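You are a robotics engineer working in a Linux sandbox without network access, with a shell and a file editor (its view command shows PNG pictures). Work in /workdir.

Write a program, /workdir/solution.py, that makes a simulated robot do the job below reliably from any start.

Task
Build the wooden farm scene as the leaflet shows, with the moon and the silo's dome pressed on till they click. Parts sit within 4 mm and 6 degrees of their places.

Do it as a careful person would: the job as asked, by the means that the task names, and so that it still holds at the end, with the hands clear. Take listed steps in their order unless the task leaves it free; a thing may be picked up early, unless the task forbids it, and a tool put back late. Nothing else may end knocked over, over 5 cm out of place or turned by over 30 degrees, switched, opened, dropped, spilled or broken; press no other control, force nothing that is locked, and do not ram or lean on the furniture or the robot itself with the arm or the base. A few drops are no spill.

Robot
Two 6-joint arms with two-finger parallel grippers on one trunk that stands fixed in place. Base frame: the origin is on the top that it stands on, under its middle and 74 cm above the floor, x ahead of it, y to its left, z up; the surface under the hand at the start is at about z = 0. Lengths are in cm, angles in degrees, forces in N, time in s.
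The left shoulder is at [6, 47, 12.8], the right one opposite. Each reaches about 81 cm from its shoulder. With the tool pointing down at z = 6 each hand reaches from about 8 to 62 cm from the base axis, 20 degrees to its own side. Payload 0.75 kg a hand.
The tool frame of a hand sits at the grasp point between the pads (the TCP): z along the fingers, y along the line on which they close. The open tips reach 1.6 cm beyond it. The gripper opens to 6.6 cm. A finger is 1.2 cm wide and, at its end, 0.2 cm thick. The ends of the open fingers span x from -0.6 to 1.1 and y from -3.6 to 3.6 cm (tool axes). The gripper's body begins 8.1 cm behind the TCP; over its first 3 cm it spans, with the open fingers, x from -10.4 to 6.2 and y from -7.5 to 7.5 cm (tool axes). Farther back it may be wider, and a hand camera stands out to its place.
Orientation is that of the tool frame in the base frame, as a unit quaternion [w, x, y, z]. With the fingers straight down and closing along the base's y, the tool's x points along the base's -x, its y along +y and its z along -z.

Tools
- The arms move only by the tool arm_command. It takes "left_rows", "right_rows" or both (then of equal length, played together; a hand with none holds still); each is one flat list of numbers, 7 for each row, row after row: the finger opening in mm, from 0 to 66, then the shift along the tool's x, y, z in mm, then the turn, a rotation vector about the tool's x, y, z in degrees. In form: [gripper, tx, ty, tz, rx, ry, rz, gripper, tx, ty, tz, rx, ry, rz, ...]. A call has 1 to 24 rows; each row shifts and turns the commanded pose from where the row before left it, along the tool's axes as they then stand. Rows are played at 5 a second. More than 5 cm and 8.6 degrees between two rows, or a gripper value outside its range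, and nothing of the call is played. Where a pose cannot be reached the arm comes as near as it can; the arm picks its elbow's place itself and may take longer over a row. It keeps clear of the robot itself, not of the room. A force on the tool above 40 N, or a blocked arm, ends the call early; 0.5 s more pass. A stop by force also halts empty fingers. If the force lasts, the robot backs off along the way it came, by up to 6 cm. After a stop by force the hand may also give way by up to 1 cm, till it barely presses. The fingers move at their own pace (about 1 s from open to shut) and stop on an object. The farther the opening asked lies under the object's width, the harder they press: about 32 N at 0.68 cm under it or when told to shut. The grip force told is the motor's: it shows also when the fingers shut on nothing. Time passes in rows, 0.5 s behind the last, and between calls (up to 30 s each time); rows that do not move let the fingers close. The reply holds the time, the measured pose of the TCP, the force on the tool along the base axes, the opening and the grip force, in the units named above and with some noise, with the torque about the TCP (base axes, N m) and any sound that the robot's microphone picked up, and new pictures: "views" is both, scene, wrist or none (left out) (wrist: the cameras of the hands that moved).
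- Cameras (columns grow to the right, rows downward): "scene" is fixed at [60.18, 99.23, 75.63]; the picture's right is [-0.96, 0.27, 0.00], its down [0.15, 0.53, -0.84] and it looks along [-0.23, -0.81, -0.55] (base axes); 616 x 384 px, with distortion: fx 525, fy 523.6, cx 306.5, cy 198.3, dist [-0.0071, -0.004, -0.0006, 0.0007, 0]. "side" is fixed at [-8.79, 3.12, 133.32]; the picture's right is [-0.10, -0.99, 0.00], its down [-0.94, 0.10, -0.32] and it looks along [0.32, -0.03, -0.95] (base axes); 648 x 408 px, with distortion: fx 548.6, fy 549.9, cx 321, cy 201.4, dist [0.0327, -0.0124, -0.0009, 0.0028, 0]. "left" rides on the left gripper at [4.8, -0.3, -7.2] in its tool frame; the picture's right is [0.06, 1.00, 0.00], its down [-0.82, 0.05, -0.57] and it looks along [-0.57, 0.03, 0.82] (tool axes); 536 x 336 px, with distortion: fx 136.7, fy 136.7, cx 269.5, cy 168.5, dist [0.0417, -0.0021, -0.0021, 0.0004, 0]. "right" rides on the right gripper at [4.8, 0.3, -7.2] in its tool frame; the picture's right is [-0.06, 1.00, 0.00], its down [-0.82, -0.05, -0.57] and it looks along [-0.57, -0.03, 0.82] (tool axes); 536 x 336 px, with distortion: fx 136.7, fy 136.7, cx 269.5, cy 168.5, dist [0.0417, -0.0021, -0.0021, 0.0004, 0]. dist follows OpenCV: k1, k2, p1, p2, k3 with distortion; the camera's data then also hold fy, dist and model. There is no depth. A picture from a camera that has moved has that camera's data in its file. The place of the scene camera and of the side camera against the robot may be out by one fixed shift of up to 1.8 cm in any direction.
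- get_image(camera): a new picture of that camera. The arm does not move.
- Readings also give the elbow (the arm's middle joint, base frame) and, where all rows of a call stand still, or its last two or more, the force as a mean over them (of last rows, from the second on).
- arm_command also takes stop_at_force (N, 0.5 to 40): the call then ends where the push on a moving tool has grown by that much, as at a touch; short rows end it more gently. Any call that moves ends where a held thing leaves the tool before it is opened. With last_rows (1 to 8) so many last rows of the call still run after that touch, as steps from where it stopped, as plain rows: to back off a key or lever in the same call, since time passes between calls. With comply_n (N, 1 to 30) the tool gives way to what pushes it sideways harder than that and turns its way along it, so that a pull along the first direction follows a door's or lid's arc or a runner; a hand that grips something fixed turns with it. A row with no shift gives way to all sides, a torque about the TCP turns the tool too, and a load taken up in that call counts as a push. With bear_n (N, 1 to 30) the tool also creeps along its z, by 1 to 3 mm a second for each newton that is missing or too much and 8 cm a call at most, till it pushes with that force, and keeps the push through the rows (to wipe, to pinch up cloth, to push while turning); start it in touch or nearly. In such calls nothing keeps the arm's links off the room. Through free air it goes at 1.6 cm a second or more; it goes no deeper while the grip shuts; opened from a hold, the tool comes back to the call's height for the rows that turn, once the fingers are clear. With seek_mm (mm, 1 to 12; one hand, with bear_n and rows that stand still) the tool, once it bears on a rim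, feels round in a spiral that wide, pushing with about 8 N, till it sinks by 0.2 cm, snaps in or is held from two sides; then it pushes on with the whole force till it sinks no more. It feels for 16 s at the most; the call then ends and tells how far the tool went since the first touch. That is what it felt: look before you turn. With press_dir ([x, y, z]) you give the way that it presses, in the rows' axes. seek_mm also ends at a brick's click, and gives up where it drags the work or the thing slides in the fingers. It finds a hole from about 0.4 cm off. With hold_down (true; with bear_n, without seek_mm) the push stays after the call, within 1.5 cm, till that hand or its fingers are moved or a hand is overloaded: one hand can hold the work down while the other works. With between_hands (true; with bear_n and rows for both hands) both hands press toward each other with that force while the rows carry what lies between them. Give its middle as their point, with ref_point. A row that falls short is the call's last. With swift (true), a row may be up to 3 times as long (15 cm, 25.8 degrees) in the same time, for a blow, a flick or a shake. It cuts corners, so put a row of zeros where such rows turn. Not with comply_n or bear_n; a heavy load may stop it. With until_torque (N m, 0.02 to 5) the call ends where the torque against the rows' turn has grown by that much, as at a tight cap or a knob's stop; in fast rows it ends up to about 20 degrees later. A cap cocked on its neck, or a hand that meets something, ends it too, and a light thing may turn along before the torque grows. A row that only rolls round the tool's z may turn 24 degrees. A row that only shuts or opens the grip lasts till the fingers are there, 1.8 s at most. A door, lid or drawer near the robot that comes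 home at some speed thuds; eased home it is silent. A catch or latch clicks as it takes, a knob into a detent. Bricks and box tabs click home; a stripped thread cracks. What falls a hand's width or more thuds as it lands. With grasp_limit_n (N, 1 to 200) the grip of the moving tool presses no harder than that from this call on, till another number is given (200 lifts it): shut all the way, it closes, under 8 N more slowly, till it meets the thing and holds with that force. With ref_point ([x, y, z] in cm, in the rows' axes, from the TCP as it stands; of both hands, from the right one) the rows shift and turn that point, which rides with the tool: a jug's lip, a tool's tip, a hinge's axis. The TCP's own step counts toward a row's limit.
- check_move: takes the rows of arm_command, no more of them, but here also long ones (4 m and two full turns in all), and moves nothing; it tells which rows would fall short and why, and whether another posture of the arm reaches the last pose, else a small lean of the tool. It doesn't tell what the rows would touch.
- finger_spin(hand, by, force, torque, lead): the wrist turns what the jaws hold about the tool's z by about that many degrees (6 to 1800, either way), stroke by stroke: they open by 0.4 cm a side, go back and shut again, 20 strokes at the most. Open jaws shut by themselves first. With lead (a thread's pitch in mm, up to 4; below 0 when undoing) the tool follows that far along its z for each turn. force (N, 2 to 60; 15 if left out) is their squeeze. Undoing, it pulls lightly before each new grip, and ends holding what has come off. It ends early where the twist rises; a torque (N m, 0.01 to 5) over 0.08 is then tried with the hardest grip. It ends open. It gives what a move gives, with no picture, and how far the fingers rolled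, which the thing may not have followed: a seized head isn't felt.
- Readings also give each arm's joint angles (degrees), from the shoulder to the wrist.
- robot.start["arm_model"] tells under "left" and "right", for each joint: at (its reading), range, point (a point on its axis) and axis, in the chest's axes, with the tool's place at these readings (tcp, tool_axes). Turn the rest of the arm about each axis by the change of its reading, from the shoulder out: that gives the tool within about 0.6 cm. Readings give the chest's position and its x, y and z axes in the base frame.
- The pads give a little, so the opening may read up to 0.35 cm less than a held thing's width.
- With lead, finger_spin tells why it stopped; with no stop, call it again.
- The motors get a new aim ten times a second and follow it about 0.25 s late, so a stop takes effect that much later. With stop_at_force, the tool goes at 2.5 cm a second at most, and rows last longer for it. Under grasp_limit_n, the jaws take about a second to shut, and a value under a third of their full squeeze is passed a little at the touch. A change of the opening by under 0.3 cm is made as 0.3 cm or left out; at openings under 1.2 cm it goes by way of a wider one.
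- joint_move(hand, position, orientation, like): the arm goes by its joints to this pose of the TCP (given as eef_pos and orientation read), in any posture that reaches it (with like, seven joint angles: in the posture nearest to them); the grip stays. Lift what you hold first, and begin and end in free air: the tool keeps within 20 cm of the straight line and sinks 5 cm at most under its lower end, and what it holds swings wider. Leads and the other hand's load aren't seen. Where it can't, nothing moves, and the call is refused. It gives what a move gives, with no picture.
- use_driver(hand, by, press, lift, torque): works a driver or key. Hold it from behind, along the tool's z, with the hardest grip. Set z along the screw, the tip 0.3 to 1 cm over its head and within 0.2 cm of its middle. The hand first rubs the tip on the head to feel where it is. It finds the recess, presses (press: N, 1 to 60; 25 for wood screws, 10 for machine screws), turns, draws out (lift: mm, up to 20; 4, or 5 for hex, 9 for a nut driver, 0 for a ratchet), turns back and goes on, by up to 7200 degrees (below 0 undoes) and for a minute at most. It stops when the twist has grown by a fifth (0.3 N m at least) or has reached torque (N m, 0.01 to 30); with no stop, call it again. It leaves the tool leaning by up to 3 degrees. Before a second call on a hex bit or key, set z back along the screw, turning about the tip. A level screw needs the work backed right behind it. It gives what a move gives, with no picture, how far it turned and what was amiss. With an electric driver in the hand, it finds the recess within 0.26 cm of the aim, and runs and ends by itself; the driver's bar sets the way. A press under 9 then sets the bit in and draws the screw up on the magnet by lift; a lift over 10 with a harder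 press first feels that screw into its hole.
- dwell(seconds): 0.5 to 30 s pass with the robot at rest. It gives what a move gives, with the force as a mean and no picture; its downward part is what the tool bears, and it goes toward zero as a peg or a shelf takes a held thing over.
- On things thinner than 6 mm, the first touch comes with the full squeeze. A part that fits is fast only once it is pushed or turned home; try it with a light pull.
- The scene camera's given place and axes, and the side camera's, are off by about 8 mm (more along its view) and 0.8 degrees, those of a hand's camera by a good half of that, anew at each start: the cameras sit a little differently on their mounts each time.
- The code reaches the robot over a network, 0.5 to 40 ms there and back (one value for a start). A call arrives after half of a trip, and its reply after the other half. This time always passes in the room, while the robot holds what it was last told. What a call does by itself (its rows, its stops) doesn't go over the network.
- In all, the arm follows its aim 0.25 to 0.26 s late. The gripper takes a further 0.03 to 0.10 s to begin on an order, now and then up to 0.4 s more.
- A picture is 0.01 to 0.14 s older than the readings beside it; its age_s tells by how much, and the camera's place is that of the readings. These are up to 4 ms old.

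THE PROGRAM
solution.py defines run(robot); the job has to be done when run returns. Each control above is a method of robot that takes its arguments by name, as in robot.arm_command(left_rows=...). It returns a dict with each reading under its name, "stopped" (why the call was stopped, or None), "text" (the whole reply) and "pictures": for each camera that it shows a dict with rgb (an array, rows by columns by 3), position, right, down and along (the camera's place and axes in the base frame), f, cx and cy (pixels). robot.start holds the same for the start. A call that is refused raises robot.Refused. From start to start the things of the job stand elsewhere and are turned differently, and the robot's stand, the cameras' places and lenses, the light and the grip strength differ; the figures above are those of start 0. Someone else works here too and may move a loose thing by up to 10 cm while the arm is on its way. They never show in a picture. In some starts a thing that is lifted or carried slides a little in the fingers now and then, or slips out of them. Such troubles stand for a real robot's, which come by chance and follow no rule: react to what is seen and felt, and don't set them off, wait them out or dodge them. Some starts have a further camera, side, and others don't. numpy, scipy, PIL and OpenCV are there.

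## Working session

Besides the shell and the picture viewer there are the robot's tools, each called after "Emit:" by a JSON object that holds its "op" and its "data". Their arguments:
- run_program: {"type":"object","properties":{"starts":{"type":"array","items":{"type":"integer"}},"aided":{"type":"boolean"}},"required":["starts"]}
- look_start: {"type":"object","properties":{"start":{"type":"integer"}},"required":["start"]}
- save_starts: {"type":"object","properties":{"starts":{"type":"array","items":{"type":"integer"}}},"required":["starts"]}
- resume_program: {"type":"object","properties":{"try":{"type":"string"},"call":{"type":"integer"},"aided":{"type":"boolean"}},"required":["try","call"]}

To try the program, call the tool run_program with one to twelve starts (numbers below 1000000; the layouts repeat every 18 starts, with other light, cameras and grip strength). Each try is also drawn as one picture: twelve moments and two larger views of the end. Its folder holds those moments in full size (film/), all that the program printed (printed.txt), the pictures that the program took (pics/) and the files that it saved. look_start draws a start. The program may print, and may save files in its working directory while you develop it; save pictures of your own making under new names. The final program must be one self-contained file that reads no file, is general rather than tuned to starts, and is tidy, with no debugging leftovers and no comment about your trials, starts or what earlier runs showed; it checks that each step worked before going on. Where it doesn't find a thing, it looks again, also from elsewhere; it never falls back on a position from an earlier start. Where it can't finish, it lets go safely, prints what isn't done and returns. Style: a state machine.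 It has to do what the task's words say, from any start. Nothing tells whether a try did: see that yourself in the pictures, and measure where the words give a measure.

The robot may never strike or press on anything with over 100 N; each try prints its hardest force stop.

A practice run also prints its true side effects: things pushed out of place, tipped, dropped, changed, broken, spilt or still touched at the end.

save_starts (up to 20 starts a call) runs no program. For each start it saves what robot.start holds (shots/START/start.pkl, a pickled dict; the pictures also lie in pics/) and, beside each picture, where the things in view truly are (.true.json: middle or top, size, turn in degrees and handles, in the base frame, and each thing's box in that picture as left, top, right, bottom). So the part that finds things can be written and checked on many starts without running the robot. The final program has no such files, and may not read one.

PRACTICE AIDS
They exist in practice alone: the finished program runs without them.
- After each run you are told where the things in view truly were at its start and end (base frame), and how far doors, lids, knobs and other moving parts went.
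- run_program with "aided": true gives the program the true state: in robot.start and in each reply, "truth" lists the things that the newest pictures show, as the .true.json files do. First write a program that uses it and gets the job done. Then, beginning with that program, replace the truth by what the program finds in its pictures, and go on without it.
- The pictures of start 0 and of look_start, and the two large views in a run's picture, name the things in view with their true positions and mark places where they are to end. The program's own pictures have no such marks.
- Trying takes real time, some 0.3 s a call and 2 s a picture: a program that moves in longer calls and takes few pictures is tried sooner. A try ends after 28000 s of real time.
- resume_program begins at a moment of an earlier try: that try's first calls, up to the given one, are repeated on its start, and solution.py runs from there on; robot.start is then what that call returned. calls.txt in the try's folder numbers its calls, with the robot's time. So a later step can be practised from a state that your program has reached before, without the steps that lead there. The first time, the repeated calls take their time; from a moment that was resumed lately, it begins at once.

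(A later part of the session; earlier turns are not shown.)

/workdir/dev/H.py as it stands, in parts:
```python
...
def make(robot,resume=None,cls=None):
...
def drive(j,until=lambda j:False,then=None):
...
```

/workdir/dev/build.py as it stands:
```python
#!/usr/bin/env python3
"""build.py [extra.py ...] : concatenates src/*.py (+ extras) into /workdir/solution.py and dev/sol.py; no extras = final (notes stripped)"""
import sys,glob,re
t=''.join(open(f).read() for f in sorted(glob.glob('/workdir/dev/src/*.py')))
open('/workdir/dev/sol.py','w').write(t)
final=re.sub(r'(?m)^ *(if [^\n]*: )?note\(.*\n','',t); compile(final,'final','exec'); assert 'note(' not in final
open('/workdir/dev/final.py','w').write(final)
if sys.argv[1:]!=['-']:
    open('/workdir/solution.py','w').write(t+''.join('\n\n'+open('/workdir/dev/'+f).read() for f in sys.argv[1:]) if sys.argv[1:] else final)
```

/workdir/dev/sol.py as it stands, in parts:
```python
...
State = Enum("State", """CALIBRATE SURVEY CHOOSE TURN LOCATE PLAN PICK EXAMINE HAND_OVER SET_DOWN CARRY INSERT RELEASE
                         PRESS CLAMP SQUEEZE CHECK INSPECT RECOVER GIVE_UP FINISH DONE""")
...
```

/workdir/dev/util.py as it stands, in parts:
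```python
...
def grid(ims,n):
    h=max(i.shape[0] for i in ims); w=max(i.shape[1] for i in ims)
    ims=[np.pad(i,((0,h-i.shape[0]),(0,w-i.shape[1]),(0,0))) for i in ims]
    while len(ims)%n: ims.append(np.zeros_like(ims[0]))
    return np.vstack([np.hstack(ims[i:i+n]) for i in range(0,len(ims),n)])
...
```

Emit:
{"op": "run_program", "data": {"starts": [128,129,130,131,132,133,134,135,136,137,138,139]}}

```text
start 128: the program ran to its end; ended at 2025 s after 1573 calls; force stops 0; side effects: none; picture: runs/052_start128/film.png
truly, at the start (base frame, cm): farm plinth middle [35.0, 3.0, 2.5], turned -90.0 degrees; night sky panel middle [51.6, 30.0, 8.4], turned -90.0 degrees; wide hill middle [44.5, 30.0, 5.3], turned -90.0 degrees; dark green hill middle [38.0, 36.5, 3.7], turned -90.0 degrees; ploughed hill middle [38.0, 23.5, 3.4], turned -90.0 degrees; picket fence middle [31.5, 36.0, 2.6], turned -90.0 degrees; picket fence middle [31.5, 25.0, 2.6], turned -90.0 degrees; wooden cow middle [25.0, 30.4, 3.0], turned -90.0 degrees; tall fir middle [48.5, -13.2, 5.0], turned -15.0 degrees; short fir middle [46.4, -24.4, 4.0], turned 150.0 degrees; short fir middle [45.9, -28.9, 4.0], turned 116.0 degrees; autumn tree middle [40.7, -30.9, 3.3], turned -13.0 degrees; wooden barn middle [36.3, -18.7, 2.8], turned 75.0 degrees; barn roof middle [16.2, -18.3, 1.5], turned -118.0 degrees; wooden house middle [40.0, -36.7, 3.0], turned 1.0 degrees; house roof middle [33.0, -25.5, 2.1], turned -90.0 degrees
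truly, at the end (base frame, cm): farm plinth middle [35.0, 3.0, 2.5], turned -90.0 degrees; night sky panel middle [42.4, 3.0, 9.7], turned -90.0 degrees; wide hill middle [40.3, 3.0, 6.6], turned -90.0 degrees; dark green hill middle [38.2, 8.5, 5.0], turned -90.0 degrees; ploughed hill middle [38.2, -2.5, 4.7], turned -90.0 degrees; picket fence middle [27.4, 10.5, 3.9], turned -89.0 degrees; picket fence middle [27.4, -4.5, 3.9], turned -90.0 degrees; wooden cow middle [27.8, 3.4, 4.3], turned -89.0 degrees; tall fir middle [35.6, -7.0, 6.3], turned -8.0 degrees; short fir middle [30.4, -7.0, 5.3], turned -170.0 degrees; short fir middle [30.4, 13.0, 5.3], turned 5.0 degrees; autumn tree middle [31.4, 1.8, 4.5], turned -123.0 degrees; wooden barn middle [34.2, 9.2, 5.4], turned -91.0 degrees; barn roof middle [34.2, 9.3, 8.3], turned 89.0 degrees; wooden house middle [33.6, -2.2, 5.6], turned -90.0 degrees; house roof middle [33.6, -2.2, 8.7], turned 90.0 degrees

start 129: the program ran to its end; ended at 2229 s after 1643 calls; force stops 0; side effects: none; picture: runs/052_start129/film.png
truly, at the start (base frame, cm): farm plinth middle [35.0, 3.0, 2.5], turned -90.0 degrees; night sky panel middle [51.6, 30.0, 8.4], turned -90.0 degrees; wide hill middle [44.5, 30.0, 5.3], turned -90.0 degrees; dark green hill middle [38.0, 36.5, 3.7], turned -90.0 degrees; ploughed hill middle [38.0, 23.5, 3.4], turned -90.0 degrees; picket fence middle [31.5, 36.0, 2.6], turned -90.0 degrees; picket fence middle [31.5, 25.0, 2.6], turned -90.0 degrees; wooden cow middle [25.0, 30.4, 3.0], turned -90.0 degrees; tall fir middle [50.5, -13.1, 5.0], turned 31.0 degrees; short fir middle [54.3, -36.2, 4.0], turned 101.0 degrees; short fir middle [46.6, -34.1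, 4.0], turned 43.0 degrees; autumn tree middle [34.7, -31.0, 3.3], turned -156.0 degrees; wooden barn middle [41.1, -13.7, 2.8], turned 12.0 degrees; barn roof middle [31.6, -13.5, 2.1], turned -15.0 degrees; wooden house middle [53.6, -22.7, 3.0], turned 105.0 degrees; house roof middle [32.3, -36.8, 2.1], turned 81.0 degrees
truly, at the end (base frame, cm): farm plinth middle [35.0, 3.1, 2.5], turned -90.0 degrees; night sky panel middle [42.5, 3.1, 9.7], turned -90.0 degrees; wide hill middle [40.3, 3.1, 6.6], turned -90.0 degrees; dark green hill middle [38.2, 8.6, 5.0], turned -90.0 degrees; ploughed hill middle [38.1, -2.4, 4.7], turned -90.0 degrees; picket fence middle [27.5, 10.7, 3.9], turned -90.0 degrees; picket fence middle [27.4, -4.4, 3.9], turned -91.0 degrees; wooden cow middle [27.8, 3.5, 4.3], turned -90.0 degrees; tall fir middle [35.5, -6.9, 6.3], turned 34.0 degrees; short fir middle [30.5, 13.2, 5.3], turned -169.0 degrees; short fir middle [30.3, -6.8, 5.3], turned 83.0 degrees; autumn tree middle [31.4, 2.0, 4.5], turned 64.0 degrees; wooden barn middle [34.3, 9.3, 5.4], turned -90.0 degrees; barn roof middle [34.3, 9.4, 8.3], turned -90.0 degrees; wooden house middle [33.5, -2.1, 5.6], turned -90.0 degrees; house roof middle [33.5, -2.0, 8.7], turned 90.0 degrees

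start 130: the program ran to its end; ended at 391 s after 240 calls; force stops 0; side effects: none; picture: runs/052_start130/film.png
truly, at the start (base frame, cm): farm plinth middle [30.0, -2.0, 2.5], turned -90.0 degrees; night sky panel middle [46.6, 25.0, 8.4], turned -90.0 degrees; wide hill middle [39.5, 25.0, 5.3], turned -90.0 degrees; dark green hill middle [33.0, 31.5, 3.7], turned -90.0 degrees; ploughed hill middle [33.0, 18.5, 3.4], turned -90.0 degrees; picket fence middle [26.5, 31.0, 2.6], turned -90.0 degrees; picket fence middle [26.5, 20.0, 2.6], turned -90.0 degrees; wooden cow middle [20.0, 25.4, 3.0], turned -90.0 degrees; tall fir middle [46.3, 0.8, 5.0], turned 27.0 degrees; short fir middle [32.2, -43.0, 3.4], turned 9.0 degrees; short fir middle [51.0, -31.5, 3.4], turned -61.0 degrees; autumn tree middle [43.9, -39.1, 3.3], turned 171.0 degrees; wooden barn middle [38.4, -20.2, 2.8], turned -132.0 degrees; barn roof middle [28.0, -22.0, 2.1], turned -90.0 degrees; wooden house middle [40.6, -27.4, 3.0], turned -70.0 degrees; house roof middle [24.8, -35.5, 2.1], turned -18.0 degrees
truly, at the end (base frame, cm): farm plinth middle [30.0, -2.0, 2.5], turned -90.0 degrees; night sky panel middle [37.5, -2.0, 9.7], turned -90.0 degrees; wide hill middle [39.5, 25.0, 5.3], turned -90.0 degrees; dark green hill middle [33.0, 31.5, 3.7], turned -90.0 degrees; ploughed hill middle [33.0, 18.5, 3.4], turned -90.0 degrees; picket fence middle [26.5, 31.0, 2.6], turned -90.0 degrees; picket fence middle [26.5, 20.0, 2.6], turned -90.0 degrees; wooden cow middle [20.0, 25.4, 3.0], turned -90.0 degrees; tall fir middle [46.3, 0.8, 5.0], turned 27.0 degrees; short fir middle [32.2, -43.0, 3.4], turned 9.0 degrees; short fir middle [51.0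, -31.5, 3.4], turned -61.0 degrees; autumn tree middle [43.9, -39.1, 3.3], turned 171.0 degrees; wooden barn middle [38.4, -20.2, 2.8], turned -132.0 degrees; barn roof middle [28.0, -22.0, 2.1], turned -90.0 degrees; wooden house middle [40.6, -27.4, 3.0], turned -70.0 degrees; house roof middle [24.8, -35.5, 2.1], turned -18.0 degrees
Stopped because no hand can bring the moon to its place. Not done: moon, wide hill, ploughed hill, green hill, house, silo, barn, house roof, dome, barn roof, tall fir, left fir, right fir, autumn tree, cow, left fence, right fence.

start 131: the program ran to its end; ended at 1941 s after 1473 calls; force stops 0; side effects: none; picture: runs/052_start131/film.png
truly, at the start (base frame, cm): farm plinth middle [34.7, 1.5, 2.5], turned -89.0 degrees; night sky panel middle [51.0, 28.8, 8.4], turned -89.0 degrees; wide hill middle [43.8, 28.7, 5.3], turned -89.0 degrees; dark green hill middle [37.2, 35.1, 3.7], turned -89.0 degrees; ploughed hill middle [37.4, 22.1, 3.4], turned -89.0 degrees; picket fence middle [30.7, 34.5, 2.6], turned -89.0 degrees; picket fence middle [30.9, 23.5, 2.6], turned -89.0 degrees; wooden cow middle [24.3, 28.7, 3.0], turned -89.0 degrees; tall fir middle [42.7, -17.1, 5.0], turned -56.0 degrees; short fir middle [41.4, -36.0, 4.0], turned 4.0 degrees; short fir middle [56.9, -39.2, 1.2], turned 144.0 degrees; autumn tree middle [48.1, -34.1, 3.3], turned -17.0 degrees; wooden barn middle [51.2, -12.3, 2.8], turned 100.0 degrees; barn roof middle [26.7, -23.2, 2.1], turned -170.0 degrees; wooden house middle [38.7, -24.9, 3.0], turned -18.0 degrees; house roof middle [32.3, -37.4, 2.1], turned -163.0 degrees
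truly, at the end (base frame, cm): farm plinth middle [34.7, 1.5, 2.5], turned -89.0 degrees; night sky panel middle [42.1, 1.7, 9.7], turned -89.0 degrees; wide hill middle [40.0, 1.6, 6.6], turned -89.0 degrees; dark green hill middle [37.8, 7.1, 5.0], turned -89.0 degrees; ploughed hill middle [38.0, -3.9, 4.7], turned -89.0 degrees; picket fence middle [27.0, 8.9, 3.9], turned -89.0 degrees; picket fence middle [27.2, -6.1, 3.9], turned -89.0 degrees; wooden cow middle [27.5, 1.8, 4.3], turned -89.0 degrees; tall fir middle [35.4, -8.5, 6.3], turned -19.0 degrees; short fir middle [29.9, 11.5, 5.3], turned 40.0 degrees; short fir middle [30.2, -8.5, 5.3], turned 61.0 degrees; autumn tree middle [31.1, 0.3, 4.5], turned -148.0 degrees; wooden barn middle [33.8, 7.8, 5.4], turned -89.0 degrees; barn roof middle [33.8, 7.8, 8.3], turned -89.0 degrees; wooden house middle [33.3, -3.7, 5.6], turned -89.0 degrees; house roof middle [33.4, -3.6, 8.7], turned 91.0 degrees

start 132: the program ran to its end; ended at 2215 s after 1712 calls; force stops 0; side effects: none; picture: runs/052_start132/film.png
truly, at the start (base frame, cm): farm plinth middle [35.0, 3.0, 2.5], turned -90.0 degrees; night sky panel middle [51.6, 30.0, 8.4], turned -90.0 degrees; wide hill middle [44.5, 30.0, 5.3], turned -90.0 degrees; dark green hill middle [38.0, 36.5, 3.7], turned -90.0 degrees; ploughed hill middle [38.0, 23.5, 3.4], turned -90.0 degrees; picket fence middle [31.5, 36.0, 2.6], turned -90.0 degrees; picket fence middle [31.5, 25.0, 2.6], turned -90.0 degrees; wooden cow middle [25.0, 30.4, 3.0], turned -90.0 degrees; tall fir middle [50.3, 1.6, 5.0], turned 171.0 degrees; short fir middle [41.0, -23.4, 4.0], turned 7.0 degrees; short fir middle [44.8, -25.8, 4.0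], turned -174.0 degrees; autumn tree middle [52.9, -19.6, 3.3], turned 112.0 degrees; wooden barn middle [50.0, 8.5, 2.8], turned -140.0 degrees; barn roof middle [23.7, -16.1, 2.1], turned -112.0 degrees; wooden house middle [38.1, -34.8, 3.0], turned -79.0 degrees; house roof middle [32.4, -21.6, 2.1], turned 71.0 degrees
truly, at the end (base frame, cm): farm plinth middle [29.5, 2.3, 2.5], turned -90.0 degrees; night sky panel middle [36.9, 2.3, 9.7], turned -90.0 degrees; wide hill middle [34.8, 2.3, 6.6], turned -90.0 degrees; dark green hill middle [32.7, 7.8, 5.0], turned -90.0 degrees; ploughed hill middle [32.7, -3.2, 4.7], turned -90.0 degrees; picket fence middle [21.9, 9.8, 3.9], turned -90.0 degrees; picket fence middle [21.9, -5.2, 3.9], turned -90.0 degrees; wooden cow middle [22.3, 2.7, 4.3], turned -91.0 degrees; tall fir middle [30.1, -7.6, 6.3], turned 117.0 degrees; short fir middle [24.9, 12.4, 5.3], turned 33.0 degrees; short fir middle [24.9, -7.7, 5.3], turned -137.0 degrees; autumn tree middle [25.9, 1.1, 4.5], turned 83.0 degrees; wooden barn middle [28.7, 8.5, 5.4], turned -90.0 degrees; barn roof middle [28.6, 8.5, 8.3], turned -90.0 degrees; wooden house middle [28.1, -2.8, 5.6], turned -90.0 degrees; house roof middle [28.1, -2.8, 8.7], turned 89.0 degrees

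start 133: the program ran to its end; ended at 1903 s after 1436 calls; force stops 0; side effects: none; picture: runs/052_start133/film.png
truly, at the start (base frame, cm): farm plinth middle [29.0, 2.7, 2.5], turned 1.0 degrees; night sky panel middle [46.6, 25.0, 8.4], turned -90.0 degrees; wide hill middle [39.5, 25.0, 5.3], turned -90.0 degrees; dark green hill middle [33.0, 31.5, 3.7], turned -90.0 degrees; ploughed hill middle [33.0, 18.5, 3.4], turned -90.0 degrees; picket fence middle [26.5, 31.0, 2.6], turned -90.0 degrees; picket fence middle [26.5, 20.0, 2.6], turned -90.0 degrees; wooden cow middle [20.0, 25.4, 3.0], turned -90.0 degrees; tall fir middle [49.4, -0.1, 5.0], turned 60.0 degrees; short fir middle [40.7, -32.8, 4.0], turned -81.0 degrees; short fir middle [49.5, -28.4, 4.0], turned 49.0 degrees; autumn tree middle [46.0, -38.8, 3.3], turned -19.0 degrees; wooden barn middle [47.8, -7.2, 2.8], turned 16.0 degrees; barn roof middle [9.6, -27.7, 1.5], turned 99.0 degrees; wooden house middle [32.5, -41.4, 3.0], turned -146.0 degrees; house roof middle [24.9, -28.0, 2.1], turned 2.0 degrees
truly, at the end (base frame, cm): farm plinth middle [30.3, -2.5, 2.5], turned -90.0 degrees; night sky panel middle [37.7, -2.5, 9.7], turned -90.0 degrees; wide hill middle [35.6, -2.4, 6.6], turned -90.0 degrees; dark green hill middle [33.5, 3.0, 5.0], turned -90.0 degrees; ploughed hill middle [33.5, -7.9, 4.7], turned -90.0 degrees; picket fence middle [22.7, 5.1, 3.9], turned -91.0 degrees; picket fence middle [22.7, -9.9, 3.9], turned -91.0 degrees; wooden cow middle [23.1, -2.1, 4.3], turned -91.0 degrees; tall fir middle [30.9, -12.5, 6.3], turned 10.0 degrees; short fir middle [25.7, 7.5, 5.3], turned 101.0 degrees; short fir middle [25.7, -12.5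, 5.3], turned 56.0 degrees; autumn tree middle [26.7, -3.6, 4.5], turned -146.0 degrees; wooden barn middle [29.5, 3.8, 5.4], turned -90.0 degrees; barn roof middle [29.5, 3.8, 8.3], turned -90.0 degrees; wooden house middle [28.9, -7.6, 5.6], turned -90.0 degrees; house roof middle [28.9, -7.6, 8.7], turned 90.0 degrees

start 134: the program ran to its end; ended at 1895 s after 1418 calls; force stops 0; side effects: none; picture: runs/052_start134/film.png
truly, at the start (base frame, cm): farm plinth middle [35.2, 3.5, 2.5], turned -90.0 degrees; night sky panel middle [52.0, 30.4, 8.4], turned -90.0 degrees; wide hill middle [44.9, 30.5, 5.3], turned -90.0 degrees; dark green hill middle [38.4, 37.0, 3.7], turned -90.0 degrees; ploughed hill middle [38.3, 24.0, 3.4], turned -90.0 degrees; picket fence middle [31.9, 36.5, 2.6], turned -90.0 degrees; picket fence middle [31.8, 25.5, 2.6], turned -90.0 degrees; wooden cow middle [25.4, 30.9, 3.0], turned -90.0 degrees; tall fir middle [49.6, -6.7, 5.0], turned 150.0 degrees; short fir middle [44.9, -19.1, 4.0], turned 75.0 degrees; short fir middle [47.8, -37.9, 3.4], turned 116.0 degrees; autumn tree middle [37.9, -37.7, 2.7], turned 13.0 degrees; wooden barn middle [52.3, 10.9, 2.8], turned -18.0 degrees; barn roof middle [19.3, -17.7, 1.8], turned 144.0 degrees; wooden house middle [56.3, -32.0, 2.8], turned 21.0 degrees; house roof middle [30.6, -35.1, 2.1], turned -76.0 degrees
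truly, at the end (base frame, cm): farm plinth middle [35.2, 3.5, 2.5], turned -90.0 degrees; night sky panel middle [42.7, 3.5, 9.7], turned -90.0 degrees; wide hill middle [40.5, 3.5, 6.6], turned -90.0 degrees; dark green hill middle [38.4, 9.0, 5.0], turned -90.0 degrees; ploughed hill middle [38.4, -2.0, 4.7], turned -90.0 degrees; picket fence middle [27.6, 11.1, 3.9], turned -90.0 degrees; picket fence middle [27.6, -3.9, 3.9], turned -91.0 degrees; wooden cow middle [28.0, 3.9, 4.3], turned -90.0 degrees; tall fir middle [35.8, -6.5, 6.3], turned 112.0 degrees; short fir middle [30.7, 13.5, 5.3], turned -4.0 degrees; short fir middle [30.6, -6.5, 5.3], turned -157.0 degrees; autumn tree middle [31.6, 2.3, 4.5], turned 106.0 degrees; wooden barn middle [34.4, 9.7, 5.4], turned -91.0 degrees; barn roof middle [34.4, 9.7, 8.3], turned 89.0 degrees; wooden house middle [33.8, -1.7, 5.6], turned -90.0 degrees; house roof middle [33.9, -1.7, 8.7], turned 90.0 degrees

start 135: the program ran to its end; ended at 1850 s after 1426 calls; force stops 0; side effects: none; picture: runs/052_start135/film.png
truly, at the start (base frame, cm): farm plinth middle [40.9, -3.5, 2.5], turned -175.0 degrees; night sky panel middle [51.6, 25.0, 8.4], turned -90.0 degrees; wide hill middle [44.5, 25.0, 5.3], turned -90.0 degrees; dark green hill middle [38.0, 31.5, 3.7], turned -90.0 degrees; ploughed hill middle [38.0, 18.5, 3.4], turned -90.0 degrees; picket fence middle [31.5, 31.0, 2.6], turned -90.0 degrees; picket fence middle [31.5, 20.0, 2.6], turned -90.0 degrees; wooden cow middle [25.0, 25.4, 3.0], turned -90.0 degrees; tall fir middle [47.9, -19.8, 5.0], turned 77.0 degrees; short fir middle [51.3, -40.9, 4.0], turned -124.0 degrees; short fir middle [53.5, -30.8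, 4.0], turned 140.0 degrees; autumn tree middle [40.5, -39.0, 3.3], turned 57.0 degrees; wooden barn middle [41.5, -22.0, 2.8], turned -90.0 degrees; barn roof middle [33.0, -22.0, 2.1], turned -90.0 degrees; wooden house middle [34.8, -27.9, 3.0], turned 4.0 degrees; house roof middle [19.7, -27.9, 1.8], turned 82.0 degrees
truly, at the end (base frame, cm): farm plinth middle [33.7, -1.3, 2.5], turned -95.0 degrees; night sky panel middle [41.1, -1.9, 9.7], turned -95.0 degrees; wide hill middle [38.9, -1.7, 6.6], turned -95.0 degrees; dark green hill middle [37.3, 3.9, 5.0], turned -95.0 degrees; ploughed hill middle [36.4, -7.1, 4.7], turned -95.0 degrees; picket fence middle [26.7, 6.8, 3.9], turned 86.0 degrees; picket fence middle [25.5, -8.2, 3.9], turned -94.0 degrees; wooden cow middle [26.5, -0.4, 4.3], turned -95.0 degrees; tall fir middle [33.5, -11.3, 6.3], turned 35.0 degrees; short fir middle [29.9, 9.0, 5.3], turned -42.0 degrees; short fir middle [28.3, -10.9, 5.3], turned -173.0 degrees; autumn tree middle [30.0, -2.2, 4.5], turned -51.0 degrees; wooden barn middle [33.4, 4.9, 5.4], turned -95.0 degrees; barn roof middle [33.4, 4.9, 8.3], turned -95.0 degrees; wooden house middle [31.9, -6.4, 5.6], turned -95.0 degrees; house roof middle [31.9, -6.4, 8.7], turned 84.0 degrees

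start 136: the program ran to its end; ended at 2016 s after 1501 calls; force stops 0; side effects: none; picture: runs/052_start136/film.png
truly, at the start (base frame, cm): farm plinth middle [35.0, 3.0, 2.5], turned -90.0 degrees; night sky panel middle [51.6, 30.0, 8.4], turned -90.0 degrees; wide hill middle [44.5, 30.0, 5.3], turned -90.0 degrees; dark green hill middle [38.0, 36.5, 3.7], turned -90.0 degrees; ploughed hill middle [38.0, 23.5, 3.4], turned -90.0 degrees; picket fence middle [31.5, 36.0, 2.6], turned -90.0 degrees; picket fence middle [31.5, 25.0, 2.6], turned -90.0 degrees; wooden cow middle [25.0, 30.4, 3.0], turned -90.0 degrees; tall fir middle [50.0, -5.0, 5.0], turned 71.0 degrees; short fir middle [40.5, -33.4, 4.0], turned 156.0 degrees; short fir middle [62.7, -31.4, 1.2], turned 67.0 degrees; autumn tree middle [48.8, -34.1, 3.3], turned 120.0 degrees; wooden barn middle [52.5, 13.0, 2.8], turned 161.0 degrees; barn roof middle [33.0, -17.0, 2.1], turned -90.0 degrees; wooden house middle [34.0, -34.7, 3.0], turned 53.0 degrees; house roof middle [19.2, -22.8, 1.7], turned 90.0 degrees
truly, at the end (base frame, cm): farm plinth middle [34.9, 3.0, 2.5], turned -90.0 degrees; night sky panel middle [42.3, 2.9, 9.7], turned -90.0 degrees; wide hill middle [40.2, 3.0, 6.6], turned -90.0 degrees; dark green hill middle [38.1, 8.5, 5.0], turned -91.0 degrees; ploughed hill middle [38.1, -2.5, 4.7], turned -90.0 degrees; picket fence middle [27.3, 10.5, 3.9], turned -90.0 degrees; picket fence middle [27.3, -4.5, 3.9], turned -90.0 degrees; wooden cow middle [27.7, 3.3, 4.3], turned -90.0 degrees; tall fir middle [35.4, -7.0, 6.3], turned 16.0 degrees; short fir middle [30.3, 13.0, 5.3], turned -136.0 degrees; short fir middle [30.3,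 -7.0, 5.3], turned 136.0 degrees; autumn tree middle [31.3, 1.8, 4.5], turned 109.0 degrees; wooden barn middle [34.1, 9.2, 5.4], turned -90.0 degrees; barn roof middle [34.1, 9.2, 8.3], turned -90.0 degrees; wooden house middle [33.5, -2.2, 5.6], turned -91.0 degrees; house roof middle [33.5, -2.2, 8.7], turned 89.0 degrees

start 137: the program ran to its end; ended at 1859 s after 1409 calls; force stops 0; side effects: none; picture: runs/052_start137/film.png
truly, at the start (base frame, cm): farm plinth middle [35.0, 3.0, 2.5], turned -90.0 degrees; night sky panel middle [51.6, 30.0, 8.4], turned -90.0 degrees; wide hill middle [44.5, 30.0, 5.3], turned -90.0 degrees; dark green hill middle [38.0, 36.5, 3.7], turned -90.0 degrees; ploughed hill middle [38.0, 23.5, 3.4], turned -90.0 degrees; picket fence middle [31.5, 36.0, 2.6], turned -90.0 degrees; picket fence middle [31.5, 25.0, 2.6], turned -90.0 degrees; wooden cow middle [25.0, 30.4, 3.0], turned -90.0 degrees; tall fir middle [51.7, 3.7, 5.0], turned -118.0 degrees; short fir middle [44.7, -22.8, 4.0], turned -164.0 degrees; short fir middle [47.1, -31.6, 4.0], turned -123.0 degrees; autumn tree middle [53.4, -35.3, 3.3], turned -54.0 degrees; wooden barn middle [38.1, -18.6, 2.8], turned -47.0 degrees; barn roof middle [13.0, -25.7, 1.5], turned -66.0 degrees; wooden house middle [40.4, -28.0, 3.0], turned 29.0 degrees; house roof middle [33.0, -25.5, 2.1], turned -90.0 degrees
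truly, at the end (base frame, cm): farm plinth middle [34.9, 3.0, 2.5], turned -90.0 degrees; night sky panel middle [42.3, 3.0, 9.7], turned -90.0 degrees; wide hill middle [40.2, 3.1, 6.6], turned -90.0 degrees; dark green hill middle [38.1, 8.5, 5.0], turned -90.0 degrees; ploughed hill middle [38.2, -2.5, 4.7], turned -90.0 degrees; picket fence middle [27.3, 10.5, 3.9], turned -90.0 degrees; picket fence middle [27.4, -4.5, 3.9], turned -89.0 degrees; wooden cow middle [27.7, 3.3, 4.3], turned -90.0 degrees; tall fir middle [35.6, -7.0, 6.3], turned -177.0 degrees; short fir middle [30.3, 13.0, 5.3], turned -119.0 degrees; short fir middle [30.4, -7.0, 5.3], turned -77.0 degrees; autumn tree middle [31.3, 1.8, 4.5], turned -74.0 degrees; wooden barn middle [34.1, 9.2, 5.4], turned -90.0 degrees; barn roof middle [34.1, 9.2, 8.3], turned 90.0 degrees; wooden house middle [33.6, -2.2, 5.6], turned -91.0 degrees; house roof middle [33.5, -2.2, 8.7], turned 89.0 degrees

start 138: the program ran to its end; ended at 2041 s after 1622 calls; force stops 0; side effects: none; picture: runs/052_start138/film.png
truly, at the start (base frame, cm): farm plinth middle [35.0, -2.0, 2.5], turned -90.0 degrees; night sky panel middle [51.6, 25.0, 8.4], turned -90.0 degrees; wide hill middle [44.5, 25.0, 5.3], turned -90.0 degrees; dark green hill middle [38.0, 31.5, 3.7], turned -90.0 degrees; ploughed hill middle [38.0, 18.5, 3.4], turned -90.0 degrees; picket fence middle [31.5, 31.0, 2.6], turned -90.0 degrees; picket fence middle [31.5, 20.0, 2.6], turned -90.0 degrees; wooden cow middle [25.0, 25.4, 3.0], turned -90.0 degrees; tall fir middle [48.6, 0.7, 5.0], turned 174.0 degrees; short fir middle [55.9, -32.6, 3.4], turned -163.0 degrees; short fir middle [45.8, -29.5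, 4.0], turned 87.0 degrees; autumn tree middle [41.8, -24.1, 3.3], turned -9.0 degrees; wooden barn middle [33.8, -22.4, 2.8], turned 162.0 degrees; barn roof middle [32.6, -30.2, 2.1], turned -3.0 degrees; wooden house middle [49.6, -40.8, 3.0], turned 114.0 degrees; house roof middle [18.3, -26.4, 1.8], turned 140.0 degrees
truly, at the end (base frame, cm): farm plinth middle [35.0, -2.0, 2.5], turned -90.0 degrees; night sky panel middle [42.5, -2.0, 9.7], turned -90.0 degrees; wide hill middle [40.3, -1.9, 6.6], turned -90.0 degrees; dark green hill middle [38.2, 3.5, 5.0], turned -90.0 degrees; ploughed hill middle [38.2, -7.4, 4.7], turned -90.0 degrees; picket fence middle [27.4, 5.5, 3.9], turned 90.0 degrees; picket fence middle [27.4, -9.5, 3.9], turned -90.0 degrees; wooden cow middle [27.8, -1.6, 4.3], turned -90.0 degrees; tall fir middle [35.6, -11.9, 6.3], turned 102.0 degrees; short fir middle [30.4, -12.0, 5.3], turned -130.0 degrees; short fir middle [30.4, 8.1, 5.3], turned -24.0 degrees; autumn tree middle [31.4, -3.1, 4.5], turned -42.0 degrees; wooden barn middle [34.2, 4.2, 5.4], turned -90.0 degrees; barn roof middle [34.3, 4.3, 8.3], turned 89.0 degrees; wooden house middle [33.6, -7.1, 5.6], turned -90.0 degrees; house roof middle [33.7, -7.1, 8.7], turned 90.0 degrees

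start 139: the program ran to its end; ended at 1859 s after 1379 calls; force stops 0; side effects: none; picture: runs/052_start139/film.png
truly, at the start (base frame, cm): farm plinth middle [35.0, 3.0, 2.5], turned -90.0 degrees; night sky panel middle [51.6, 30.0, 8.4], turned -90.0 degrees; wide hill middle [44.5, 30.0, 5.3], turned -90.0 degrees; dark green hill middle [38.0, 36.5, 3.7], turned -90.0 degrees; ploughed hill middle [38.0, 23.5, 3.4], turned -90.0 degrees; picket fence middle [31.5, 36.0, 2.6], turned -90.0 degrees; picket fence middle [31.5, 25.0, 2.6], turned -90.0 degrees; wooden cow middle [25.0, 30.4, 3.0], turned -90.0 degrees; tall fir middle [48.3, -15.6, 5.0], turned 35.0 degrees; short fir middle [36.0, -33.0, 4.0], turned -86.0 degrees; short fir middle [48.0, -29.5, 4.0], turned -5.0 degrees; autumn tree middle [40.9, -36.5, 3.3], turned 167.0 degrees; wooden barn middle [49.4, 9.4, 2.8], turned 143.0 degrees; barn roof middle [29.6, -35.1, 2.1], turned 174.0 degrees; wooden house middle [55.6, -32.6, 2.9], turned 133.0 degrees; house roof middle [32.4, -21.9, 2.1], turned -150.0 degrees
truly, at the end (base frame, cm): farm plinth middle [34.9, 3.0, 2.5], turned -90.0 degrees; night sky panel middle [42.4, 3.0, 9.7], turned -90.0 degrees; wide hill middle [40.2, 3.0, 6.6], turned -90.0 degrees; dark green hill middle [38.1, 8.5, 5.0], turned -90.0 degrees; ploughed hill middle [38.1, -2.5, 4.7], turned -90.0 degrees; picket fence middle [27.3, 10.5, 3.9], turned -90.0 degrees; picket fence middle [27.3, -4.5, 3.9], turned 90.0 degrees; wooden cow middle [27.7, 3.3, 4.3], turned -90.0 degrees; tall fir middle [35.5, -7.0, 6.3], turned -45.0 degrees; short fir middle [30.3, 13.0, 5.3], turned -7.0 degrees; short fir middle [30.3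, -7.0, 5.3], turned 41.0 degrees; autumn tree middle [31.3, 1.8, 4.5], turned 156.0 degrees; wooden barn middle [34.1, 9.2, 5.4], turned -90.0 degrees; barn roof middle [34.1, 9.2, 8.3], turned -90.0 degrees; wooden house middle [33.6, -2.2, 5.6], turned -90.0 degrees; house roof middle [33.6, -2.1, 8.7], turned -90.0 degrees
```

```bash
cd /workdir/runs/052_start130; ls pics | grep png | tail -22 | tr '\n' ' '; ls film; tail -5 calls.txt | cut -c1-200; cd /workdir/dev; cat r0.py r1.py r3.py; python3 - <<'E'
from util import *
fs=sorted(glob.glob('/workdir/runs/052_start130/pics/*.png'))[-4:]
cv2.imwrite('o.png',grid([cv2.imread(f)[::-1,::-1] for f in fs],2))
E
```

```text
228_left.png 229_right.png 234_right.png 237_right.png 238_left.png 240_right.png 243_right.png 246_right.png 247_left.png 248_right.png 252_right.png 255_right.png 256_left.png 257_right.png 260_right.png 263_right.png 264_left.png 265_right.png 269_right.png 272_right.png 273_left.png 274_right.png 00_0s.png
01_22s.png
02_50s.png
03_71s.png
04_89s.png
05_118s.png
06_142s.png
07_180s.png
08_227s.png
09_266s.png
10_339s.png
11_391s.png
236 384.6 s get_image
237 387.7 s get_image
238 387.7 s get_image
239 389.9 s arm_command
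240 391.2 s arm_command
def run(robot):
    drive(make(robot,globals().get('RESUME')))
def run(robot):
    drive(make(robot,globals().get('RESUME')),lambda j:j.state is State.LOCATE and j.part.name=='sky')
def run(robot):
    j=make(robot,globals().get('RESUME')); p=j.part
    drive(j,lambda j:p.seated)
```

View /workdir/dev/o.png

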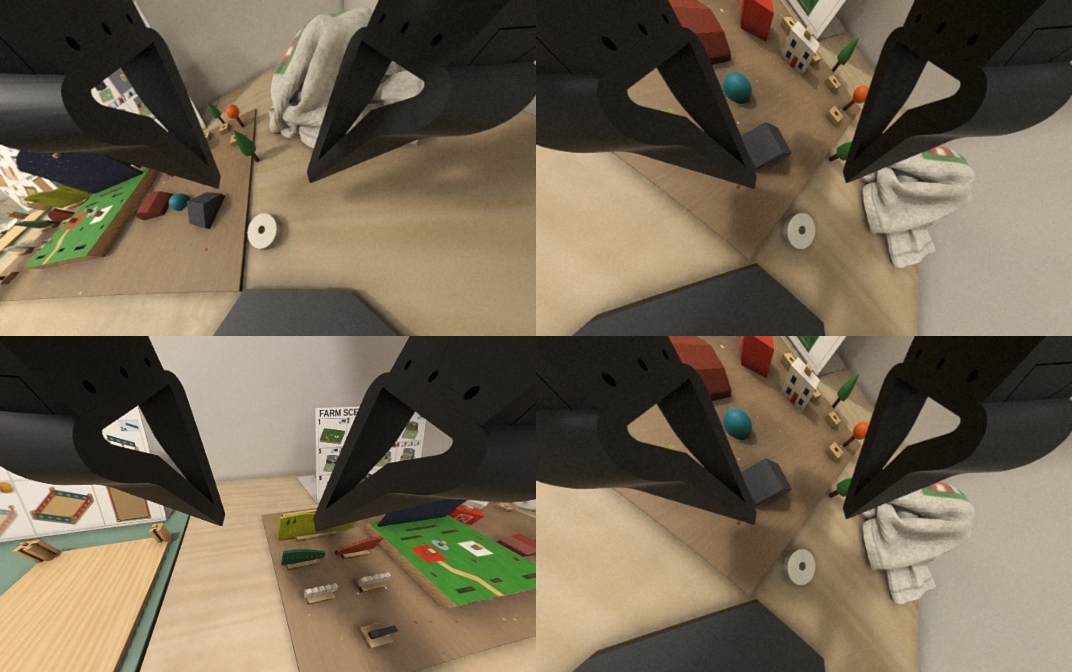

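```bash
cd /workdir/dev; cat > r8.py <<'E'
def run(robot):
    drive(make(robot,globals().get('RESUME')),lambda j:j.parts['moon'].seated or j.state is State.GIVE_UP)
E
python3 build.py H.py r8.py; cat src/f_plan.py; sed -n '/def shut_in/,$p' src/g_scene.py
```

```text
# ---------------------------------------------------------------- choosing grasps

STAND_OFF, LIFT = 5.0, 3.5 * EZ
Way = namedtuple("Way", "cost take put between aside", defaults=((), False))
Hold = namedtuple("Hold", "arm grasp")
MEETINGS = np.array([shift(x, y, z) @ turn(EZ, yaw) @ turn(EY, lean) for lean in (0, 30, -30, 60, -60, 90, -90)
                     for x, z in ((24, 22), (30, 28)) for y in (0, 8, -8) for yaw in range(0, 360, 20)])


class Grasp:
    """A way to hold a part; tool is the tool's pose in the part's axes."""

    def __init__(self, tool, pinch, cost=0.0):
        self.tool, self.pinch, self.width, self.cost = tool, pinch, pinch[2], cost


def squared(hold, former):
    """The hold nearest to this one that the former can become by sliding and turning between the pads."""
    x, _, z, _, pitch, _ = gap(hold @ inv(former), np.eye(4))
    return shift(x, 0, z) @ turn(EY, pitch / DEG) @ former


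def hand_bodies(tool, width):
    return [(FINGERS[side], tool @ shift(y=side * width / 2)) for side in FINGERS] + [(PALM, tool)]


def grasps(part, pinches=None):
    """The ways to hold a part. A board is held by its edges only as it has to be when it lies flat: with the very tips."""
    found, itself = [], Obstacles([(part.shape, np.eye(4))])
    for pinch in pinches or part.pinches:
        point, axis, _ = pinch
        edgewise, inward = part.name in SLOTS and not axis[1], EY if axis[2] else -EZ
        closings = (axis, -axis) if len(part.turns) == 1 or axis[2] else (axis,)
        for slant, ahead, closing in itertools.product(range(-171, 181, 9), (1.42,) if edgewise else (0.3, 0.75, 1.2), closings):
            tool = pose(np.array([np.cross(closing, inward), closing, inward]).T, point) @ turn(EY, slant) @ shift(-0.25, 0, -ahead)
            pad = apply(tool, [(0.25, 0, z) for z in np.arange(TIP, -0.8, -0.1)])
            bite = 0.1 * sum(solid.distance(pad - (point @ axis) * axis * (not axis[2])) < 0 for solid in part.shape.solids).sum()
            lever = norm((point - part.shape.centre)[:2]) * (0.06 if part.shape.radius > 4 else 0.3)
            if (not edgewise or abs(tool[1, 2]) > 0.98) and itself.clearance([(PALM, tool)], 0.5) >= 0.5:
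                found.append(Grasp(tool, pinch, 1.6 / bite - 0.66 + 0.5 * min(2, (slant / 60) ** 2) + lever))
    return found


class Stance:
    """An arm at a part: the part's pose, how wide the fingers may open there, and how awkward it is."""

    def __init__(self, arm, grasp, place, obstacles, lift):
        self.arm, self.grasp, self.place, self.tool = arm, grasp, place, place @ grasp.tool
        self.cost, self.opening = np.inf, None
        backed = arm.solve(np.array([self.tool @ shift(z=-back) for back in (0, 1.5, 3, STAND_OFF)]))
        lifted = arm.solve(np.array([shift(*lift * share) @ self.tool for share in (0.5, 1)]))
        effort, room, elbow_room = strain(np.vstack([backed, lifted])).max(), 1.5, 3.0
        for spare in (0.5, 1.2, 2.2) if np.isfinite(effort) else ():
            opening = min(WIDEST, grasp.width + spare)
            for q, width in zip([*backed, *lifted], [opening] * 4 + [grasp.width] * 2 * (spare == 0.5)):
                links = arm.bodies(q, width)
                room = obstacles.clearance(links[:2], room, 0)
                if room > 0 and spare == 0.5:
                    elbow_room = obstacles.clearance(links[2:], elbow_room, 0.3)
                if room <= 0 or elbow_room <= 0.3:
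                    return
            cost = effort + 0.3 / (room + 0.1) + 0.6 / elbow_room + 0.5 / spare
            if cost < self.cost:
                self.cost, self.opening = cost, opening


class Station:
    """The poses, all equally good, in which a part may be taken or set down, and the best stance for each grasp."""

    def __init__(self, places, obstacles, lift):
        self.places, self.obstacles, self.lift = np.reshape(places, (-1, 4, 4)), obstacles, np.array(lift)
        self.known, self.special = {}, {}

    def efforts(self, arm, grasp):
        return strain(arm.solve(self.places @ grasp.tool)) + 0.61

    def stance(self, arm, grasp):
        if (arm, grasp) not in self.known:
            best, efforts = None, self.efforts(arm, grasp)
            for k in np.argsort(efforts)[:14]:
                if efforts[k] < (best.cost - 0.1 if best else np.inf):
                    stance = Stance(arm, grasp, self.places[k], self.special.get(arm, self.obstacles), self.lift)
                    if stance.cost < (best.cost if best else np.inf):
                        best = stance
            self.known[arm, grasp] = best
        return self.known[arm, grasp]


def carries(arms, options, stations, most=1):
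    """The best ways to serve all these stations with one arm and one grasp, as (cost, stances)."""
    hopes = [(grasp.cost + sum(s.efforts(arm, grasp).min(initial=np.inf) for s in stations), arm, grasp)
             for arm in arms for grasp in options]
    found = []
    for hope, arm, grasp in sorted(hopes, key=lambda h: h[0]):
        if hope >= (found[most - 1][0] - 0.05 * len(found) / most if len(found) >= most else np.inf):
            break
        stances = list(itertools.takewhile(bool, (station.stance(arm, grasp) for station in stations)))
        if len(stances) == len(stations):
            found = sorted(found + [(grasp.cost + sum(s.cost for s in stances), stances)], key=lambda f: f[0])
    return found[:most]


def towing(arms, path, obstacles):
    """The arm and the grasp on the plinth that get farthest along this path, and how far that is."""
    options = []
    for arm, tips, side, slant in itertools.product(arms, PLINTH_GRIPS, (0, 180), range(-30, 31, 10)):
        grasp = tips @ turn(EZ, side) @ turn(EY, 180 + slant) @ shift(-0.3, 0, -TIP)
        efforts = []
        for place in path:
            joints = arm.solve(np.array([place @ grasp @ shift(z=-back) for back in (0, STAND_OFF)]))
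            if strain(joints).max() > 1 or obstacles.clearance(arm.bodies(joints[0], WIDEST), 1) < 1:
                break
            efforts.append(strain(joints).max())
        options.append((len(efforts) - max(efforts, default=0) - abs(slant) / 10, arm, grasp, len(efforts)))
    return max(options, key=lambda option: option[0])[1:]


def relay(takes, puts, places, obstacles, in_air):
    """The best change from one of the grasps that take a part to one that puts it, at one of these poses.

    In the air one hand passes it to the other. Returns [(cost, the four stances)], or [].
    """
    def apart(a, b):
        still = Obstacles(hand_bodies(a.tool, a.width))
        return all(still.clearance(hand_bodies(b.tool @ shift(z=-back), b.width + 1.2), 0.3, 0.25) > 0.25 for back in (0, 2.5, STAND_OFF))

    def effort(stance):
        tools = places @ stance.grasp.tool
        both = sum(strain(stance.arm.solve(tools @ shift(z=-back))) for back in (0, STAND_OFF))
        return np.where(in_air | (tools[:, 2, 2] < -0.3), both / 2, np.inf)

    @functools.cache
    def there(own, k, other):
        helper = other.arm.bodies(other.arm.solve(places[k] @ other.grasp.tool, within=False), other.grasp.width) if other else []
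        return Stance(own.arm, own.grasp, places[k], obstacles.plus(helper), LIFT * (not in_air))

    places, best, tried = np.array(places).reshape(-1, 4, 4), [], 0
    efforts = {stance: effort(stance) for _, (stance,) in takes + puts}
    pairs = [(a + b + (efforts[take] + efforts[put]).min(initial=np.inf), a + b, take, put)
             for a, (take,) in takes for b, (put,) in puts if take.arm is not put.arm or not in_air]
    for hope, cost, take, put in sorted(pairs, key=lambda pair: pair[0]):
        if hope + 1.7 + tried / 100 >= (best[0][0] if best else np.inf) or tried > 3000:
            break
        if in_air and not (apart(take.grasp, put.grasp) and apart(put.grasp, take.grasp)):
            continue
        both = efforts[take] + efforts[put]
        for k in np.argsort(both, kind="stable")[:min(25, np.isfinite(both).sum())]:
            middle = there(take, k, in_air and put), there(put, k, in_air and take)
            total, tried = cost + middle[0].cost + middle[1].cost, tried + 1
            if total < (best[0][0] if best else np.inf):
                best = [(total, [take, *middle, put])]
            if total < hope + 1.9:
                break
    return best
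    def shut_in(self, part, arms):
        """Whether the sky, once it stands, would make this part hard to take."""
        x, y, _ = apply(inv(self.plinth.pose), part.centre)
        if part.name in SLOTS or abs(x) > 18 or y < 8:
            return False
        target = self.target(part)
        found = carries(arms, grasps(part), [self.source(part, target.obstacles.bodies), target])
        return not found or found[0][0] > (7 if part.name in HOLES else 4.5)

    def way(self, part, arms, target, early):
        """The best way to bring a part, resting or held, to the target or first aside; if early, only aside.

        Aside is a clearing, or for a board the other hand.
        """
        def each_pinch(station, most):
            return sum((carries([arm], [g for g in options if g.pinch is pinch], [station], most)
                        for arm in arms for pinch in part.pinches), [])

        options, obstacles = grasps(part), Obstacles(self.things(part))
        source, meetings = self.source(part, obstacles.bodies), MEETINGS @ shift(*-part.shape.centre)
        holds = [Hold(arm, Grasp(inv(arm.hold), arm.grasp.pinch)) for arm in arms if arm.load]
        if early:
            ways = []
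        elif holds:
            ways = [Way(cost, hold, put) for hold in holds for cost, (put,) in carries([hold.arm], [hold.grasp], [target])]
        else:
            ways = [Way(cost, *stances) for cost, stances in carries(arms, options, [source, target])]
        for most, bearable in ((10, 7), (200, 11)):
            if all(way.cost > bearable for way in ways):
                takes, puts = [(0, [hold]) for hold in holds] or each_pinch(source, most), each_pinch(target, most)
                for cost, (take, *between, put) in [] if early else relay(takes, puts, meetings, obstacles, True):
                    ways.append(Way(cost, take, put, between))
                for cost, (take, put, *_) in [] if part.name in SLOTS else relay(takes, puts, self.clearings(part), obstacles, False):
                    ways.append(Way(cost + 1, take, put, aside=True))
        if not ways and not early and part.name in SLOTS:
            spare = [(g.cost, [Hold(arm, g)]) for arm in arms for g in options if g.pinch is part.pinches[-1] and g.cost < 1.5]
            for cost, (take, *between, put) in relay(sorted(takes, key=lambda t: t[0])[:20], spare, meetings, obstacles, True):
                ways.append(Way(cost, take, put, between, aside=True))
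        if not ways and (early or holds):
            return self.way_out(part, arms)
        return min(ways, key=lambda way: way.cost, default=None)

    def way_out(self, part, arms):
        """Any way to bring a part, resting or held, to a clearing."""
        obstacles = Obstacles(self.things(part))
        stations, options = [Station([shift(z=0.4) @ T for T in self.clearings(part)], obstacles, LIFT)], grasps(part)
        if self.held:
            arms = [arm for arm in arms if arm.load]
            options = [Grasp(inv(arm.hold), arm.grasp.pinch) for arm in arms]
        else:
            stations.insert(0, self.source(part, obstacles.bodies))
        return next((Way(cost, stances[0], stances[-1], aside=True) for cost, stances in carries(arms, options, stations)), None)
```

Emit:
{"op": "run_program", "data": {"starts": [130]}}

```text
start 130: the program ran to its end; ended at 392 s after 260 calls; force stops 0; side effects: none; picture: runs/053_start130/film.png
truly, at the start (base frame, cm): farm plinth middle [30.0, -2.0, 2.5], turned -90.0 degrees; night sky panel middle [46.6, 25.0, 8.4], turned -90.0 degrees; wide hill middle [39.5, 25.0, 5.3], turned -90.0 degrees; dark green hill middle [33.0, 31.5, 3.7], turned -90.0 degrees; ploughed hill middle [33.0, 18.5, 3.4], turned -90.0 degrees; picket fence middle [26.5, 31.0, 2.6], turned -90.0 degrees; picket fence middle [26.5, 20.0, 2.6], turned -90.0 degrees; wooden cow middle [20.0, 25.4, 3.0], turned -90.0 degrees; tall fir middle [46.3, 0.8, 5.0], turned 27.0 degrees; short fir middle [32.2, -43.0, 3.4], turned 9.0 degrees; short fir middle [51.0, -31.5, 3.4], turned -61.0 degrees; autumn tree middle [43.9, -39.1, 3.3], turned 171.0 degrees; wooden barn middle [38.4, -20.2, 2.8], turned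 -132.0 degrees; barn roof middle [28.0, -22.0, 2.1], turned -90.0 degrees; wooden house middle [40.6, -27.4, 3.0], turned -70.0 degrees; house roof middle [24.8, -35.5, 2.1], turned -18.0 degrees
truly, at the end (base frame, cm): farm plinth middle [30.0, -2.0, 2.5], turned -90.0 degrees; night sky panel middle [37.4, -2.0, 9.7], turned -90.0 degrees; wide hill middle [39.5, 25.0, 5.3], turned -90.0 degrees; dark green hill middle [33.0, 31.5, 3.7], turned -90.0 degrees; ploughed hill middle [33.0, 18.5, 3.4], turned -90.0 degrees; picket fence middle [26.5, 31.0, 2.6], turned -90.0 degrees; picket fence middle [26.5, 20.0, 2.6], turned -90.0 degrees; wooden cow middle [20.0, 25.4, 3.0], turned -90.0 degrees; tall fir middle [46.3, 0.8, 5.0], turned 27.0 degrees; short fir middle [32.2, -43.0, 3.4], turned 9.0 degrees; short fir middle [51.0, -31.5, 3.4], turned -61.0 degrees; autumn tree middle [43.9, -39.1, 3.3], turned 171.0 degrees; wooden barn middle [38.4, -20.2, 2.8], turned -132.0 degrees; barn roof middle [28.0, -22.0, 2.1], turned -90.0 degrees; wooden house middle [40.6, -27.4, 3.0], turned -70.0 degrees; house roof middle [24.8, -35.5, 2.1], turned -18.0 degrees
```

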